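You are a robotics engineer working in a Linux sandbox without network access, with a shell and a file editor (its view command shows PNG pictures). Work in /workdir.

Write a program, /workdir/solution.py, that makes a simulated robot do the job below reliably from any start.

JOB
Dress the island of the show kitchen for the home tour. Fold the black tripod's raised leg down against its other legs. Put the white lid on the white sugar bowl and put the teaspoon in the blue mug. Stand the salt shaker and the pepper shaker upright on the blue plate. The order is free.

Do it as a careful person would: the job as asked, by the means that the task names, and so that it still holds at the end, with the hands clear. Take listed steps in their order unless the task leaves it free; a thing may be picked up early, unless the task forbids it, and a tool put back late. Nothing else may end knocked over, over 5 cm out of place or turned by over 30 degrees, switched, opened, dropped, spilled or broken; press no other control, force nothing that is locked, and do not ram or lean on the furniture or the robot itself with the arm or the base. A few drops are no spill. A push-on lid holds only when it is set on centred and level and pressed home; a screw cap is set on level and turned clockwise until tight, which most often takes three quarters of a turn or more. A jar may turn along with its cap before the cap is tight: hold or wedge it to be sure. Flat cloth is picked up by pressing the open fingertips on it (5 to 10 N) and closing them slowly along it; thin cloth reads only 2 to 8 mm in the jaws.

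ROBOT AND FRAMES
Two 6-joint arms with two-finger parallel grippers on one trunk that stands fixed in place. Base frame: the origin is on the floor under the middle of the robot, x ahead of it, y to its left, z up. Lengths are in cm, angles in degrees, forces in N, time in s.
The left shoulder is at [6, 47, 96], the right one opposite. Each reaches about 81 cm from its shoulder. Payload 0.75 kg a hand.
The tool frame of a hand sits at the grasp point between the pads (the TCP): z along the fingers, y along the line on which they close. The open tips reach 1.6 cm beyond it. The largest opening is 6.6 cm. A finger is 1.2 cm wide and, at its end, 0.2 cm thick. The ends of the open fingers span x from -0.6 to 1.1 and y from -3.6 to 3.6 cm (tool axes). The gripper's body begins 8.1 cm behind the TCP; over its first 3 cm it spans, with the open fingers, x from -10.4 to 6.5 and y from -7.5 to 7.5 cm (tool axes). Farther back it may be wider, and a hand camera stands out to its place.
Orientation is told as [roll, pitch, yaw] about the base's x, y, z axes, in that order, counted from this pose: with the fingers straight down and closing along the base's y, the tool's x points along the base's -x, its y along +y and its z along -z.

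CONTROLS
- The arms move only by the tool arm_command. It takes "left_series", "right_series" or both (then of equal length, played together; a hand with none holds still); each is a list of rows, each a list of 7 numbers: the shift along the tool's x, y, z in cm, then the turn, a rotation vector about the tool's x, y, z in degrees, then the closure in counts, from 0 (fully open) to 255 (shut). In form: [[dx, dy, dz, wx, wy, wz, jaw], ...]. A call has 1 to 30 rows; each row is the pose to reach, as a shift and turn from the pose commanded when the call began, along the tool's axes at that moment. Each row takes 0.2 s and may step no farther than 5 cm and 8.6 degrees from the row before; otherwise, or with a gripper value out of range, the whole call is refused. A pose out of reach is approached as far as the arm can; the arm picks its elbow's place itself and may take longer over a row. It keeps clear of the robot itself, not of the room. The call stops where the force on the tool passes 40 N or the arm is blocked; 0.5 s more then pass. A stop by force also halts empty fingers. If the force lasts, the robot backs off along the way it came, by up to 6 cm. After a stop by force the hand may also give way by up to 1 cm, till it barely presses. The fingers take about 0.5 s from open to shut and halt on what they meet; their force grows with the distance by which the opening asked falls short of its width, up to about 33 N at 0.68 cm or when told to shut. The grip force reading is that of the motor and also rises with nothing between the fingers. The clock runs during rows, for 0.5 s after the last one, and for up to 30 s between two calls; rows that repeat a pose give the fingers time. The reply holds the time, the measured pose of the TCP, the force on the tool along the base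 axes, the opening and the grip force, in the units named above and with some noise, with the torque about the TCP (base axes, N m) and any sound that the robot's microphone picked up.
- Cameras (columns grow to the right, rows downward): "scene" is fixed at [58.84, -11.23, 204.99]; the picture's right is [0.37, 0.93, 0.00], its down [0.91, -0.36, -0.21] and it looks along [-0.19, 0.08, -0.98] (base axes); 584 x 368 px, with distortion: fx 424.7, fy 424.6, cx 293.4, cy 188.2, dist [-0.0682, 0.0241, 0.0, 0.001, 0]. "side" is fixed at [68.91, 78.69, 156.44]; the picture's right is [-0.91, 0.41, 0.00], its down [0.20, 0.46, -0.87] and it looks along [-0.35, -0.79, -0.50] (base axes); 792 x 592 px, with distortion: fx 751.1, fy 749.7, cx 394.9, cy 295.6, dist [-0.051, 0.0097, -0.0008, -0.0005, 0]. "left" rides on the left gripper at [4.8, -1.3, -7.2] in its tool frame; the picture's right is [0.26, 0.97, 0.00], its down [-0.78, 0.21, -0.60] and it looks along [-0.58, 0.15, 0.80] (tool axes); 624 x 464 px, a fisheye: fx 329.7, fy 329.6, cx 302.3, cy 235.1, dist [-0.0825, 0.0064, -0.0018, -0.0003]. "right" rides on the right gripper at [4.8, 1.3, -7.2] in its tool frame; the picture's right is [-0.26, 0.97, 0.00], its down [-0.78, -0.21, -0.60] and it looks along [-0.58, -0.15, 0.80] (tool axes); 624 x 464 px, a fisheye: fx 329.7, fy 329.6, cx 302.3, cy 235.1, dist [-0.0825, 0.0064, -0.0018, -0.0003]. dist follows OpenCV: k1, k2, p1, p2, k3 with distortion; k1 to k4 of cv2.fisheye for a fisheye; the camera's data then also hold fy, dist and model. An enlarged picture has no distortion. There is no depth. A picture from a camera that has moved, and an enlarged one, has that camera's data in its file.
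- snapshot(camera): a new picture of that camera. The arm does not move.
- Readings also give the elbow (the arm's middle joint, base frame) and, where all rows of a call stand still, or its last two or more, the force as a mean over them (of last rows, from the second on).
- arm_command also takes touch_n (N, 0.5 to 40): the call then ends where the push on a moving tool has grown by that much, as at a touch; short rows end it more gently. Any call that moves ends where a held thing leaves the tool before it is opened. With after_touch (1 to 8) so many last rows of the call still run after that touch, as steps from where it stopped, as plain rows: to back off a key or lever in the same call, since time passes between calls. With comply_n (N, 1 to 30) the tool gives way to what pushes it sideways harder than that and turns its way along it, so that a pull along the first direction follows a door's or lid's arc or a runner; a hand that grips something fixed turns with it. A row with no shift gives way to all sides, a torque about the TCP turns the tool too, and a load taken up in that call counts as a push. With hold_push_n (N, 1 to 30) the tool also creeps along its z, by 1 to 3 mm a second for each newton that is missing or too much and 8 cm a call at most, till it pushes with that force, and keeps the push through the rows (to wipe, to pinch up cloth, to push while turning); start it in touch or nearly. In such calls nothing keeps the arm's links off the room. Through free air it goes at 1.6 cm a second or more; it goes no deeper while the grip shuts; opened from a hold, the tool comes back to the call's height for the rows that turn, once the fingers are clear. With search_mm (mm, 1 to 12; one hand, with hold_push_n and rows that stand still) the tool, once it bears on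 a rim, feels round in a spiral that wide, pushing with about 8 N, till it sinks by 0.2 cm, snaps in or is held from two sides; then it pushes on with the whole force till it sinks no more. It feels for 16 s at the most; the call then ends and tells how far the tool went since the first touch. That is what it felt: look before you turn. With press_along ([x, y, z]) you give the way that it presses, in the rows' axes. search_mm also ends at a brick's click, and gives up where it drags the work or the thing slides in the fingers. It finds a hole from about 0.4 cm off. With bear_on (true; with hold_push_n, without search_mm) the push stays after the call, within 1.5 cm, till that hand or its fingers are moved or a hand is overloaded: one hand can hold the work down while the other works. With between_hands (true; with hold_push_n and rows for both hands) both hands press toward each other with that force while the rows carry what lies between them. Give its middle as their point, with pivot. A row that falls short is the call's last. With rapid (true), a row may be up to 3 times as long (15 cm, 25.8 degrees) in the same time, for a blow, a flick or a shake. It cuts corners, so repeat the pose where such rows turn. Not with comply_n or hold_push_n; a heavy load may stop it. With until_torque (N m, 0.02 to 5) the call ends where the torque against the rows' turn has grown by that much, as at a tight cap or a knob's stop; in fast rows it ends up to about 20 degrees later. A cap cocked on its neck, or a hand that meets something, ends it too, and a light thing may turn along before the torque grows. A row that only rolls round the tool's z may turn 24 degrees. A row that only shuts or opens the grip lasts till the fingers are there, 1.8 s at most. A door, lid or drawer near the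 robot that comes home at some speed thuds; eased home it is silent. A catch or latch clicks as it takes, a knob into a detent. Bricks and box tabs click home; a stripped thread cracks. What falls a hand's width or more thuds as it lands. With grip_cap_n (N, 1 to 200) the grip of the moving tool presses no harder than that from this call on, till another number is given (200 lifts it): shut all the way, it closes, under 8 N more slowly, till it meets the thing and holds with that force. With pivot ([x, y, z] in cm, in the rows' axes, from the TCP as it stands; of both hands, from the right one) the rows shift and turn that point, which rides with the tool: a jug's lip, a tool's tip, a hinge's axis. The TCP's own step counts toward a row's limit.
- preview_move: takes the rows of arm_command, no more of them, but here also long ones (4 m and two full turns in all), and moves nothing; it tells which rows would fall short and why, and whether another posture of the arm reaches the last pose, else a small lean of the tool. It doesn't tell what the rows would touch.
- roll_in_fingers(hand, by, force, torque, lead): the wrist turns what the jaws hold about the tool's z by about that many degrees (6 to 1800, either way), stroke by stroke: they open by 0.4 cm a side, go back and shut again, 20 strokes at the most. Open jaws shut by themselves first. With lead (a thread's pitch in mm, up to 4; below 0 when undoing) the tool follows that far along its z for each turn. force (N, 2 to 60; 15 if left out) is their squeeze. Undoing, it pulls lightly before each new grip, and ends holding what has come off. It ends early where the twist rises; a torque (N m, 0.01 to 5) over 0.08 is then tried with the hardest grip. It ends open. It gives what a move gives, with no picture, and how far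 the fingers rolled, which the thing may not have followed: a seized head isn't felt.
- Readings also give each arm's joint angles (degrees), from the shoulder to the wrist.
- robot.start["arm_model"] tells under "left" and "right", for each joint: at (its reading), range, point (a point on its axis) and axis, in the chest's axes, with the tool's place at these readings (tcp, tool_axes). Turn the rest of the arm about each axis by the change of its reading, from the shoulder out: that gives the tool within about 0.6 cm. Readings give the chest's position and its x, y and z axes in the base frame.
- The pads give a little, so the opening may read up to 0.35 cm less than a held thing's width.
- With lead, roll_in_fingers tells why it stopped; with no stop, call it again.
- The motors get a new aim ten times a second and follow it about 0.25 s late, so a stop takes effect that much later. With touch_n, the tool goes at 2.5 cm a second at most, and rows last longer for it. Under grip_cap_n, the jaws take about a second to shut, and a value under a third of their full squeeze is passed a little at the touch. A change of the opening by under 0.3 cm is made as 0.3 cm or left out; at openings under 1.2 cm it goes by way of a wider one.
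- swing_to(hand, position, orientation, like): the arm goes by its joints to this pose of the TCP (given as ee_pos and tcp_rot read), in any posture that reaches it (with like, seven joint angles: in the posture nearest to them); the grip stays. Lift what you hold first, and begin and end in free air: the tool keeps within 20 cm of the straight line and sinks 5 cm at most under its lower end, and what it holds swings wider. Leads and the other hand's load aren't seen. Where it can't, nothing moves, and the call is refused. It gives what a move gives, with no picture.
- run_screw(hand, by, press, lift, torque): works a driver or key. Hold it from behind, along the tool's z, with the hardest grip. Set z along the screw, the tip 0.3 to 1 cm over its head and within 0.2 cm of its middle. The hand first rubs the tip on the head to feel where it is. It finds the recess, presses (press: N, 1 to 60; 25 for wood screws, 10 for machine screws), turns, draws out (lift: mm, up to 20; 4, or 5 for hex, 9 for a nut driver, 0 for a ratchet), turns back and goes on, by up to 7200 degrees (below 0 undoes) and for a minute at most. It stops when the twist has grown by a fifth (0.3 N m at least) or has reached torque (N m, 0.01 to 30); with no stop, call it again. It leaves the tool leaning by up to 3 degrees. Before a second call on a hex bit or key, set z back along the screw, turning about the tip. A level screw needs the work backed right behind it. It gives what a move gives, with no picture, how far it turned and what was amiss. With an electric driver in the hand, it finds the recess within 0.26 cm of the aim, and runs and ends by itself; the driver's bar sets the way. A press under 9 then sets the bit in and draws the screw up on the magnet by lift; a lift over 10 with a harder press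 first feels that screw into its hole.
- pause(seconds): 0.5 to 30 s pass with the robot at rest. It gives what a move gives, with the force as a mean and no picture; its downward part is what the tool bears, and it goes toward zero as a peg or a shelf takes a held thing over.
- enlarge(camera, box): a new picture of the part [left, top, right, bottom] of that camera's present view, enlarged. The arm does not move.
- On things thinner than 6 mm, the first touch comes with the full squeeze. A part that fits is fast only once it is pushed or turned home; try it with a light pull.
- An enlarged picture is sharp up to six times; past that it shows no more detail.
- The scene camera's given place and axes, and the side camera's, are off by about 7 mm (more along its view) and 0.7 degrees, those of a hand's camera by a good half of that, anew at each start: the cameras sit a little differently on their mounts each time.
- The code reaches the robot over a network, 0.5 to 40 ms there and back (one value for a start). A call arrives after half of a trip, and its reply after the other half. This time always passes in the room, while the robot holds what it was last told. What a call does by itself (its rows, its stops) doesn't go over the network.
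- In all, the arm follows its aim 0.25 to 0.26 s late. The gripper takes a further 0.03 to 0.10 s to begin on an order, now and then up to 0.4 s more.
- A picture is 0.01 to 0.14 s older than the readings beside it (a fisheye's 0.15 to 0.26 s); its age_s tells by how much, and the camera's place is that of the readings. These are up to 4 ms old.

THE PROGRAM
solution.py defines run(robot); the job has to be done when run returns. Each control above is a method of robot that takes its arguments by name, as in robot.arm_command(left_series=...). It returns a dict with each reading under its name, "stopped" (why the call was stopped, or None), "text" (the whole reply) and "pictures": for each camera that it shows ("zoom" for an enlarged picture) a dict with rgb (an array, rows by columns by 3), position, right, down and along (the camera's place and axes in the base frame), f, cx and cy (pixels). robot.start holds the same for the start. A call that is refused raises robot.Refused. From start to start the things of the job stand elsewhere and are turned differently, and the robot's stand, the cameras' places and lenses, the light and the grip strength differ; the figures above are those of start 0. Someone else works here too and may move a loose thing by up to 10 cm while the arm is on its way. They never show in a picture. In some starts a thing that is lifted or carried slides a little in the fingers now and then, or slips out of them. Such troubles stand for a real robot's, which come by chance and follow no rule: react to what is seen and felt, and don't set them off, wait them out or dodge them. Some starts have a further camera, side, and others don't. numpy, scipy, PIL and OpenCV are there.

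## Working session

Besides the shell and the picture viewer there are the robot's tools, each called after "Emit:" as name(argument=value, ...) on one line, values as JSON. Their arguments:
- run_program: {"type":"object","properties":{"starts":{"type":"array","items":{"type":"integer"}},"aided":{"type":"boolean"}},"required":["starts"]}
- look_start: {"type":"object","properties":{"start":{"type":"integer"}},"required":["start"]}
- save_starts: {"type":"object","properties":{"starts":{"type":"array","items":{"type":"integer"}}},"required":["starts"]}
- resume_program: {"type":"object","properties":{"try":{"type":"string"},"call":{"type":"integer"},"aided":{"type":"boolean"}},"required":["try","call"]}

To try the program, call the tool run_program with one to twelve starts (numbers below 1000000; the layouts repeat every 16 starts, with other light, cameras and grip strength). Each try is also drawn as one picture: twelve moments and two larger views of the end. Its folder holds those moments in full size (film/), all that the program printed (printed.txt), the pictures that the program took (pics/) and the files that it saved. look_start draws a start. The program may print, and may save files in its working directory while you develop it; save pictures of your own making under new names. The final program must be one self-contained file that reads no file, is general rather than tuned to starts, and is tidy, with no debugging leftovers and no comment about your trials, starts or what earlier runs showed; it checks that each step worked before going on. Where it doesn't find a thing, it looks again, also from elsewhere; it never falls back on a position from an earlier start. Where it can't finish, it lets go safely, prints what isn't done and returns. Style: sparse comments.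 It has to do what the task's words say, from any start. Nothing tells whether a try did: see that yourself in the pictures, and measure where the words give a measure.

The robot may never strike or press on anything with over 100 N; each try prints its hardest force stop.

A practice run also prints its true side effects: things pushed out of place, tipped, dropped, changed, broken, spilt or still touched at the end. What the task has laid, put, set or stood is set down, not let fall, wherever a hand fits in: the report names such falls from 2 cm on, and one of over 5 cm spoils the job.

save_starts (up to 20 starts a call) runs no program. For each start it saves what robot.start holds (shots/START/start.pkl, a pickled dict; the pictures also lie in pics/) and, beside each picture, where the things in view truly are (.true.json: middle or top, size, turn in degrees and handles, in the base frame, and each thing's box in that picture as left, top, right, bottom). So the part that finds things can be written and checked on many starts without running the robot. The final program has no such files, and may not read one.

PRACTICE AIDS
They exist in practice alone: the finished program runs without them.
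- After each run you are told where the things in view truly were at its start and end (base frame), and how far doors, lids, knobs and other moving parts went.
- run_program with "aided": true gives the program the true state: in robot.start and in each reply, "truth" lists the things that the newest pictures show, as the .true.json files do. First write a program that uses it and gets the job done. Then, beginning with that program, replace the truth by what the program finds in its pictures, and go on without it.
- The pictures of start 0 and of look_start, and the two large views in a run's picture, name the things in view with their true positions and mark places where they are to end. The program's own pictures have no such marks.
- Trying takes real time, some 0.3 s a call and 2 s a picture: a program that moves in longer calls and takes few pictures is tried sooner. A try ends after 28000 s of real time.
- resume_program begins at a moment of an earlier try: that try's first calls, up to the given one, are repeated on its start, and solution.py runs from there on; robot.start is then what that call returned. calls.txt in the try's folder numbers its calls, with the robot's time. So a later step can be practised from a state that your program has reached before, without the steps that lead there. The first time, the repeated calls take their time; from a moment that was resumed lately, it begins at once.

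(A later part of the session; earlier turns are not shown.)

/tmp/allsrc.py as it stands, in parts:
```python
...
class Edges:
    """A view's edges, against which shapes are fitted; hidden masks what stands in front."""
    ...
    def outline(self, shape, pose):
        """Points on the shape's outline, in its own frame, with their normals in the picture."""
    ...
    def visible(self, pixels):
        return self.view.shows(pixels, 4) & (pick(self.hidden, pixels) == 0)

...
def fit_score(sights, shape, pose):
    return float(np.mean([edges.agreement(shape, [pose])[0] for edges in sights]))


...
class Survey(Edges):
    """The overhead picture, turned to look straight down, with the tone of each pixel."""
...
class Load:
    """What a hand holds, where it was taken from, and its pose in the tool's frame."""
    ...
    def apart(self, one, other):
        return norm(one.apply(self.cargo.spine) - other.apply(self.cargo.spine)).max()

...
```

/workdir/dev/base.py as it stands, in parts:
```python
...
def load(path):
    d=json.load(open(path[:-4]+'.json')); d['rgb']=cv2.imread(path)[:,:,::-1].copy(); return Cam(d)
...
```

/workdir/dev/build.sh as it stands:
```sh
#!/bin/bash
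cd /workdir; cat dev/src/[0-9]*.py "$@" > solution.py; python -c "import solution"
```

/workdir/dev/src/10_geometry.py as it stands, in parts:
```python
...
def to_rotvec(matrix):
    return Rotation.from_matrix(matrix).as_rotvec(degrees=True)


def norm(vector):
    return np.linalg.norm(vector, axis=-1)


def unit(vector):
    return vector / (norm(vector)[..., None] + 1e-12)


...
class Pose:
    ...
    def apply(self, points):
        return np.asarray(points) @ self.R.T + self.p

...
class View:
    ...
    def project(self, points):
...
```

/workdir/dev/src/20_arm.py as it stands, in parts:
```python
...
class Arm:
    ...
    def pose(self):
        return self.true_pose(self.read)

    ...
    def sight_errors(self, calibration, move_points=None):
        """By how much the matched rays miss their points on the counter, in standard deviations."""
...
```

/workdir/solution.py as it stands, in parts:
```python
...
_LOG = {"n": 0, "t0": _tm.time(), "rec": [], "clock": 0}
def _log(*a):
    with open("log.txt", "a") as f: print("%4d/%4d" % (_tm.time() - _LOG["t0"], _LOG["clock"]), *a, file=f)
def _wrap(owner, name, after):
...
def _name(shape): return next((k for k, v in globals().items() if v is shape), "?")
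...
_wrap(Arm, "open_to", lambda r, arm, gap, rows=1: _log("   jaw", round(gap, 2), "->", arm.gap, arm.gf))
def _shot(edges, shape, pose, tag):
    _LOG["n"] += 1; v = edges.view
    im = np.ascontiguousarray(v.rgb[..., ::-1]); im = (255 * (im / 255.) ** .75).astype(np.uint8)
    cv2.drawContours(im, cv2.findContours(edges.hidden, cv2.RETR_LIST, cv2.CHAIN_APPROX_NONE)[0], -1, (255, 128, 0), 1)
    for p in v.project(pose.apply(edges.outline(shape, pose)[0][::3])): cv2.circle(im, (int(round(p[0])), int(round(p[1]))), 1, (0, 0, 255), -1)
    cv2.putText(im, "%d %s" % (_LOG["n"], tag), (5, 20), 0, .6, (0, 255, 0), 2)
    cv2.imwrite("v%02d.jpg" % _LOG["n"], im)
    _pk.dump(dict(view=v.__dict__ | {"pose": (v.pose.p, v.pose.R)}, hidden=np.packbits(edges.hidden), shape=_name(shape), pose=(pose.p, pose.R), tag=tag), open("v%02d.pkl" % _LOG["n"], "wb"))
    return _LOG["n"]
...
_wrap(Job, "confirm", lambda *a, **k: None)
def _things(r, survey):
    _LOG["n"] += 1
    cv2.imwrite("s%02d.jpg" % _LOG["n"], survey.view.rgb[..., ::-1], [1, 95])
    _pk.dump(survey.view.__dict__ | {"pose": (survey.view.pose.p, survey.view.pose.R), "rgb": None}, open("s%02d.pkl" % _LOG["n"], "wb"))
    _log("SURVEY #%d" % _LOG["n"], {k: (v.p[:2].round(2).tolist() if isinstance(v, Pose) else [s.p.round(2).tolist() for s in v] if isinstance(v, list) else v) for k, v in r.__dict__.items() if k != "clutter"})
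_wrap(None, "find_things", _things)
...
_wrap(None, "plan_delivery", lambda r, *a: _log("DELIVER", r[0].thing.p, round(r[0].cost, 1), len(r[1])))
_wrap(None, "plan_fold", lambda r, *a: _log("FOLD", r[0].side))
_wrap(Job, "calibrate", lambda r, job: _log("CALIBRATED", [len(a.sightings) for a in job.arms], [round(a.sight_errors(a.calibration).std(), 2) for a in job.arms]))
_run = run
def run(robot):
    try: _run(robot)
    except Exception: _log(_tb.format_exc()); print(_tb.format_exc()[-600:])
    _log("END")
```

```bash
cd /workdir; python - <<'E'
p='dev/t_log.py'; s=open(p).read()
a=s.index('def _shot'); b=s.index('def _things')
s=s[:a]+'''def _shot(sights, shape, pose, tag):
    ns = []
    for edges in sights:
        _LOG["n"] += 1; v = edges.view; ns.append(_LOG["n"])
        im = np.ascontiguousarray(v.rgb[..., ::-1]); im = (255 * (im / 255.) ** .75).astype(np.uint8)
        cv2.drawContours(im, cv2.findContours(edges.hidden, cv2.RETR_LIST, cv2.CHAIN_APPROX_NONE)[0], -1, (255, 128, 0), 1)
        px = v.project(pose.apply(edges.outline(shape, pose)[0][::3]))
        for p in px[edges.visible(px)]: cv2.circle(im, (int(round(p[0])), int(round(p[1]))), 1, (0, 0, 255), -1)
        cv2.putText(im, "%d %s" % (_LOG["n"], tag), (5, 20), 0, .6, (0, 255, 0), 2)
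        cv2.imwrite("v%03d.jpg" % _LOG["n"], im)
        _pk.dump(dict(view=v.__dict__ | {"pose": (v.pose.p, v.pose.R), "rgb": cv2.imencode(".jpg", v.rgb, [1, 96])[1]}, hidden=np.packbits(edges.hidden), shape=_name(shape), pose=(pose.p, pose.R), tag=tag), open("v%03d.pkl" % _LOG["n"], "wb"))
    return "#" + ",".join(map(str, ns))
def _scores(sights, shape, pose): return np.array([fit_score([e], shape, pose) for e in sights])
_confirm = confirm
def confirm(sights, name, shape, pose, *a):
    try: r = _confirm(sights, name, shape, pose, *a)
    except Trouble as e:
        _log("  confirm FAILED", name, _shot(sights, shape, pose, name + " failed"), _scores(sights, shape, pose)); e.seen = 1
        raise
    _log("  confirm", name, _shot(sights, shape, r, name), _scores(sights, shape, r), "shift", (r.p - pose.p)[:2], round(norm(to_rotvec(r.R @ pose.R.T)), 1))
    return r
_measure = Load.measure
def _m(load, sights):
    before = load.pose; _measure(load, sights); w = load.pose; sh = load.cargo.shape
    _log("  held", load.cargo.name, _shot(sights, sh, w, "held"), _scores(sights, sh, before), "->", _scores(sights, sh, w), "moved", w.p - before.p, "turn %.1f" % norm(to_rotvec(w.R @ before.R.T)), "at", w.p, "axis", unit(w.R @ np.diff(load.cargo.spine, axis=0)[0]), "gap", load.arm.gap)
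Load.measure = _m
'''+s[b:]
s=s.replace("def _things(r, survey):","def _things(r, survey, *a):").replace('"s%02d.','"s%03d.').replace('''if k != "clutter"})''','''if k not in ("clutter", "mouth")})''')
s=s.replace('''_wrap(None, "plan_fold"''','''_wrap(Job, "set_down", lambda r, job, load, goal, place: _log("  SET_DOWN", r, "apart %.2f" % load.apart(load.pose, place)))
_wrap(Job, "watch", lambda *a: None)
_wrap(Job, "take", lambda *a: None)
_wrap(None, "plan_fold"''')
s=s.replace('''_log("END")''','''_log("END", _tm.strftime("%H:%M:%S", _tm.gmtime(_LOG["t0"])), _tm.strftime("%H:%M:%S", _tm.gmtime()))''')
s=s.replace('''_wrap(Job, "calibrate", lambda r, job: _log("CALIBRATED", [len(a.sightings) for a in job.arms], [round(a.sight_errors(a.calibration).std(), 2) for a in job.arms]))''','''def _cal(r, job):
    _log("CALIBRATED", [len(a.sightings) for a in job.arms], np.array([a.sight_errors(a.calibration).std() for a in job.arms]))
    _pk.dump([a.calibration for a in job.arms], open("cal.pkl", "wb"))
_wrap(Job, "calibrate", _cal)''')
open(p,'w').write(s)
p='dev/lib.py'; s=open(p).read()
a=s.index('def survey_of')
s=s[:a]+'''def run_file(folder,kind,n):
    folder=glob.glob(f'/workdir/runs/*{folder}')[-1]
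    return [f[:-4] for f in (f'{folder}/{kind}{n:03d}.pkl',f'{folder}/{kind}{n:02d}.pkl') if glob.glob(f)][0]
def survey_of(folder,n):
    f=run_file(folder,'s',n); v=mkview(pickle.load(open(f+'.pkl','rb'))); v.rgb=bgr(cv2.imread(f+'.jpg')); return Survey(v)
def edges_of(folder,n):
    d=pickle.load(open(run_file(folder,'v',n)+'.pkl','rb')); v=mkview(d['view'])
    if v.rgb.ndim<3: v.rgb=cv2.imdecode(v.rgb,1)
    h,w=v.rgb.shape[:2]
    return Edges(v,np.unpackbits(d['hidden'])[:h*w].reshape(h,w).copy()),Pose(*d['pose']),d
'''
open(p,'w').write(s)
E
dev/build.sh dev/t_log.py; df -h /workdir | tail -1; du -sh runs
```

```text
/dev/vda        252G  2.7G   79G   4% /
1.1G	runs
```

Emit:
run_program(starts=[16,24])

```text
start 16: the program ran to its end; ended at 743 s after 333 calls; force stops 0; side effects: none; picture: runs/013_start16/film.png
truly, at the start (base frame, cm): third tripod leg middle [38.1, -17.3, 102.1], turned to 45.0 degrees (shut 0.0, open 52.0); sugar bowl lid middle [36.6, -29.8, 93.3], turned 167.0 degrees; sugar bowl middle [54.8, -27.6, 94.7], turned 173.0 degrees; teaspoon middle [42.0, -42.8, 92.2], turned -65.0 degrees; mug blue top [53.1, -45.0, 92.2], turned -94.0 degrees; pepper shaker middle [38.8, 6.7, 95.9], turned -53.0 degrees; side plate top [65.4, 3.2, 92.1], turned 18.0 degrees; salt shaker middle [47.6, 23.3, 95.9], turned -103.0 degrees; second tripod leg middle [35.8, -17.8, 92.8], turned to 2.2 degrees (shut 0.0, open 52.0); first tripod leg middle [35.4, -13.5, 93.0], turned to 7.7 degrees (shut 0.0, open 52.0); phone tripod middle [54.1, -14.0, 94.8], turned 97.0 degrees; tripod extension middle [59.0, -13.5, 95.1], slid to 0.0 (shut 0.0, open 15.0); mug middle [53.0, -46.8, 96.2], turned -94.0 degrees
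truly, at the end (base frame, cm): third tripod leg middle [35.5, -16.6, 95.3], turned to -0.0 degrees (shut 0.0, open 52.0); sugar bowl lid middle [54.7, -27.5, 99.1], turned 169.0 degrees; sugar bowl middle [54.8, -27.6, 94.7], turned 173.0 degrees; teaspoon middle [55.5, -44.5, 98.7], turned -166.0 degrees; mug blue top [53.1, -45.0, 92.2], turned -94.0 degrees; pepper shaker middle [67.0, 5.5, 96.5], turned 41.0 degrees; side plate top [65.4, 3.2, 92.1], turned 18.0 degrees; salt shaker middle [62.9, 1.8, 96.5], turned -117.0 degrees; mug middle [53.0, -46.8, 96.2], turned -94.0 degrees
truly, parts that move: third tripod leg turns from 0 (shut) to 52 (open) degrees: 45 at the start, -0 to 45 on the way, -0 at the end; second tripod leg turns from 0 (shut) to 52 (open) degrees: 2.2 at the start, 1.2 to 2.2 on the way, 1.2 at the end; first tripod leg turns from 0 (shut) to 52 (open) degrees: 7.7 at the start, 7.5 to 7.7 on the way, 7.5 at the end; tripod extension slides from 0 (shut) to 150 (open) mm: 0 at the start, 0 to 0.1 on the way, 0 at the end; dial turns from 0 (shut) to 355 (open) degrees: 0 at the start, 0 to 0 on the way, 0 at the end; tripod thumb screw turns from 0 (shut) to 120 (open) degrees: 0 at the start, 0 to 0 on the way, 0 at the end; phone clamp jaw slides from 0 (shut) to 28 (open) mm: -0 at the start, -0 to -0 on the way, -0 at the end; tripod head turns from 0 (shut) to 85 (open) degrees: 85 at the start, 85 to 85 on the way, 85 at the end
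The island is dressed.

start 24: the program ran to its end; ended at 714 s after 355 calls; force stops 0; side effects: none; picture: runs/013_start24/film.png
truly, at the start (base frame, cm): third tripod leg middle [38.1, -7.3, 102.1], turned to 45.0 degrees (shut 0.0, open 52.0); sugar bowl lid middle [44.0, -18.0, 93.3], turned -90.0 degrees; sugar bowl middle [68.4, -19.2, 94.7], turned 34.0 degrees; teaspoon middle [38.4, -36.0, 92.2], turned -112.0 degrees; pepper shaker middle [44.4, 13.5, 95.9], turned -33.0 degrees; side plate top [62.5, 22.4, 92.1], turned -60.0 degrees; salt shaker middle [42.3, 33.7, 95.9], turned 169.0 degrees; second tripod leg middle [35.8, -7.8, 92.8], turned to 2.2 degrees (shut 0.0, open 52.0); first tripod leg middle [35.4, -3.5, 93.0], turned to 7.7 degrees (shut 0.0, open 52.0); mug middle [50.1, -35.4, 96.2], turned -121.0 degrees; phone tripod middle [54.1, -4.0, 94.8], turned 97.0 degrees; tripod extension middle [59.0, -3.5, 95.1], slid to 0.0 (shut 0.0, open 15.0)
truly, at the end (base frame, cm): third tripod leg middle [35.5, -6.6, 95.2], turned to -0.0 degrees (shut 0.0, open 52.0); sugar bowl lid middle [68.4, -19.3, 99.1], turned -91.0 degrees; sugar bowl middle [68.4, -19.2, 94.7], turned 34.0 degrees; teaspoon middle [50.9, -36.1, 98.5], turned 84.0 degrees; mug blue top [51.0, -33.8, 92.2], turned -121.0 degrees; pepper shaker middle [64.0, 24.9, 96.5], turned -51.0 degrees; side plate top [62.5, 22.4, 92.1], turned -60.0 degrees; salt shaker middle [60.0, 21.0, 96.5], turned 139.0 degrees
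truly, parts that move: third tripod leg turns from 0 (shut) to 52 (open) degrees: 45 at the start, -0 to 45 on the way, -0 at the end; second tripod leg turns from 0 (shut) to 52 (open) degrees: 2.2 at the start, 0.8 to 2.2 on the way, 0.8 at the end; first tripod leg turns from 0 (shut) to 52 (open) degrees: 7.7 at the start, 7.2 to 7.7 on the way, 7.3 at the end; tripod extension slides from 0 (shut) to 150 (open) mm: 0 at the start, 0 to 0.1 on the way, 0 at the end; tripod thumb screw turns from 0 (shut) to 120 (open) degrees: 0 at the start, 0 to 0 on the way, 0 at the end; phone clamp jaw slides from 0 (shut) to 28 (open) mm: -0 at the start, -0 to -0 on the way, -0 at the end; tripod head turns from 0 (shut) to 85 (open) degrees: 85 at the start, 85 to 85 on the way, 85 at the end; dial turns from 0 (shut) to 355 (open) degrees: 0 at the start, 0 to 0 on the way, 0 at the end
The island is dressed.
```

```bash
cd /workdir; tail -qn1 runs/013_*/log.txt; grep -v "follow\|jaw\|SURVEY" runs/013_start16/log.txt | cut -c1-175
```

```text
 906/ 737 END 09:16:25 09:31:31
 926/ 708 END 09:16:24 09:31:51
 152/ 160 CALIBRATED [7, 8] [0.27 0.37]
 187/ 160 FOLD right
 214/ 210   confirm tripod #2 [0.75] shift [-0.09  0.1 ] 0.5
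 220/ 217   confirm tripod #3 [0.8] shift [0. 0.] 0.0
 266/ 237 PLAN lid bowl ('right', np.float64(0.7), 45)
 283/ 268   confirm lid #5,6 [0.94 0.97] shift [0.03 0.03] 0.0
 287/ 272   confirm lid #7 [0.91] shift [0.01 0.04] 0.0
 291/ 275   confirm lid #8 [0.78] shift [-0.03  0.  ] 0.0
 300/ 280   held lid #9,10 [0.43 0.95] -> [0.94 0.96] moved [-0.01 -0.04  0.13] turn 0.4 at [ 36.57 -29.67  93.42] axis [-0. -0.  1.] gap 1.84
 300/ 280 DELIVER [ 54.84 -27.48  97.3 ] 1.1 19
 314/ 288   held lid #11,12 [0.74 0.79] -> [0.87 0.8 ] moved [-0.02 -0.05 -0.02] turn 0.7 at [ 54.83 -27.56  99.66] axis [-0.01  0.01  1.  ] gap 1.84
 315/ 288   confirm bowl #13,14 [0.83 0.98] shift [0.02 0.01] 0.0
 326/ 295   held lid #15,16 [0.83 0.7 ] -> [0.89 0.68] moved [ 0.05 -0.02  0.  ] turn 1.0 at [ 54.89 -27.49  98.43] axis [ 0. -0.  1.] gap 1.84
 327/ 295   confirm bowl #17,18 [0.88 0.98] shift [0.05 0.03] 0.0
 339/ 303   held lid #19,20 [0.62 0.51] -> [0.74 0.54] moved [-0.03 -0.01 -0.01] turn 0.8 at [ 54.81 -27.38  97.42] axis [-0.   -0.02  1.  ] gap 1.84
 340/ 303   confirm bowl #21,22 [0.86 0.98] shift [0.01 0.07] 0.0
 340/ 303   SET_DOWN True apart 0.16
 385/ 320 PLAN teaspoon mug ('right', np.float64(1.9), 35)
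 403/ 353   confirm teaspoon #24,25 [0.8  0.74] shift [-0.01  0.02] 0.7
 406/ 356   confirm teaspoon #26 [0.81] shift [ 0.07 -0.14] 0.5
 410/ 359   confirm teaspoon #27 [0.81] shift [ 0.01 -0.02] 0.2
 419/ 364   held teaspoon #28,29 [0.62 0.7 ] -> [0.75 0.73] moved [-0.01  0.05 -0.11] turn 2.8 at [ 41.94 -42.57  92.98] axis [-0.43  0.9  -0.06] gap 0.7
 419/ 364 DELIVER [ 55.19 -44.28  99.29] 1.8 45
 436/ 377   held teaspoon #30,31 [0.67 0.27] -> [0.79 0.5 ] moved [0.   0.09 0.23] turn 3.7 at [ 56.23 -43.95 110.56] axis [0.2  0.05 0.98] gap 0.7
 437/ 377   confirm mug #32,33 [0.   0.83] shift [-0.03 -0.03] 0.0
 445/ 382   held teaspoon #34,35 [0.79 0.45] -> [0.78 0.51] moved [-0.05 -0.02 -0.  ] turn 1.1 at [ 56.06 -44.29 108.72] axis [0.2  0.06 0.98] gap 0.7
 446/ 382   confirm mug #36,37 [0.  0.8] shift [-0.03 -0.03] 0.0
 459/ 391   held teaspoon #38,39 [0.46 0.51] -> [0.65 0.5 ] moved [-0.01  0.02  0.1 ] turn 1.6 at [ 55.3  -44.31  99.4 ] axis [0.22 0.06 0.97] gap 0.7
 459/ 391   confirm mug #40,41 [0.51 0.88] shift [-0.05  0.02] 0.0
 459/ 391   SET_DOWN True apart 0.17
 501/ 406 PLAN shaker plate ('left', np.float64(10.6), 61)
 527/ 450   confirm shaker #43,44 [0.69 0.58] shift [-0.05  0.03] 0.0
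 530/ 453   confirm shaker #45 [0.74] shift [0. 0.] 0.0
 536/ 460   confirm shaker #46 [0.63] shift [-0.06  0.05] 0.0
 545/ 465   held shaker #47,48 [0.44 0.59] -> [0.69 0.69] moved [-0.01  0.01  0.06] turn 1.6 at [38.76  6.91 92.96] axis [ 0.01 -0.    1.  ] gap 3.62
 545/ 465 DELIVER [66.92  5.85 92.1 ] 8.8 26
 569/ 487   held shaker #49,50 [0.44 0.74] -> [0.74 0.75] moved [ 0.03  0.04 -0.07] turn 1.8 at [66.9   5.9  95.79] axis [ 0.01 -0.01  1.  ] gap 3.62
 569/ 487   confirm plate #51,52 [0.92 0.91] shift [-0.05 -0.05] 0.0
 577/ 492   held shaker #53,54 [0.69 0.69] -> [0.8  0.72] moved [-0.    0.01  0.04] turn 3.6 at [66.85  5.93 93.11] axis [0.01 0.01 1.  ] gap 3.62
 577/ 492   confirm plate #55,56 [0.85 0.9 ] shift [-0.05 -0.06] 0.0
 591/ 504   held shaker #57,58 [0.79 0.75] -> [0.8  0.75] moved [-0.02  0.02 -0.02] turn 0.4 at [67.01  5.72 92.  ] axis [0.   0.01 1.  ] gap 3.62
 592/ 504   confirm plate #59,60 [0.85 0.89] shift [-0.05 -0.06] 0.0
 592/ 504   SET_DOWN True apart 0.19
 643/ 532 PLAN shaker plate None
 644/ 532 PLAN shaker None ('left', np.float64(6.9), 44)
 663/ 565   confirm shaker #62,63 [0.71 0.71] shift [-0.02  0.06] 0.0
 667/ 568   confirm shaker #64 [0.76] shift [0.06 0.02] 0.0
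 672/ 573   confirm shaker #65 [0.79] shift [-0.03 -0.02] 0.0
 681/ 579   held shaker #66,67 [0.43 0.33] -> [0.71 0.19] moved [ 0.09 -0.09  0.01] turn 1.4 at [47.73 23.32 93.09] axis [0.   0.01 1.  ] gap 3.77
 681/ 579 DELIVER [47.65 11.38 91.7 ] 6.8 11
 691/ 585   held shaker #68,69 [0.77 0.01] -> [0.82 0.  ] moved [-0.   -0.01  0.01] turn 1.4 at [47.57 11.38 93.36] axis [-0. -0.  1.] gap 3.77
 700/ 589   held shaker #70,71 [0.72 0.  ] -> [0.75 0.  ] moved [ 0.01 -0.02 -0.03] turn 0.3 at [47.59 11.32 92.72] axis [ 0. -0.  1.] gap 3.77
 710/ 596   held shaker #72,73 [0.7  0.02] -> [0.65 0.12] moved [ 0.34  0.24 -0.03] turn 4.8 at [48.03 11.55 91.47] axis [-0.07 -0.04  1.  ] gap 3.77
 710/ 596   SET_DOWN True apart 0.47
 770/ 630 PLAN shaker plate ('right', np.float64(6.0), 67)
 794/ 667   confirm shaker #75,76 [0.79 0.76] shift [ 0.02 -0.01] 0.0
 798/ 671   confirm shaker #77 [0.63] shift [-0.04  0.04] 0.0
 802/ 674   confirm shaker #78 [0.57] shift [-0.14 -0.03] 0.0
 812/ 679   held shaker #79,80 [0.39 0.46] -> [0.73 0.67] moved [0.11 0.14 0.06] turn 1.5 at [47.52 11.46 93.09] axis [0.01 0.   1.  ] gap 3.71
 812/ 679 DELIVER [62.94  1.89 92.1 ] 3.2 17
 832/ 697   held shaker #81,82 [0.58 0.77] -> [0.73 0.78] moved [ 0.01 -0.01 -0.03] turn 1.1 at [62.93  1.9  95.81] axis [-0.   -0.01  1.  ] gap 3.71
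 833/ 697   confirm plate #83,84 [0.84 0.93] shift [-0.04  0.03] 0.0
 841/ 702   held shaker #85,86 [0.67 0.83] -> [0.76 0.81] moved [-0.02  0.01  0.03] turn 1.0 at [62.92  1.93 93.25] axis [0. 0. 1.] gap 3.71
 841/ 702   confirm plate #87,88 [0.59 0.95] shift [-0.01  0.03] 0.0
 851/ 708   held shaker #89,90 [0.68 0.81] -> [0.73 0.82] moved [ 0.01 -0.01 -0.02] turn 0.4 at [62.89  1.97 92.08] axis [-0. -0.  1.] gap 3.71
 851/ 708   confirm plate #91,92 [0.24 0.95] shift [-0.01  0.03] 0.0
 851/ 708   SET_DOWN True apart 0.10
 906/ 737 END 09:16:25 09:31:31
```

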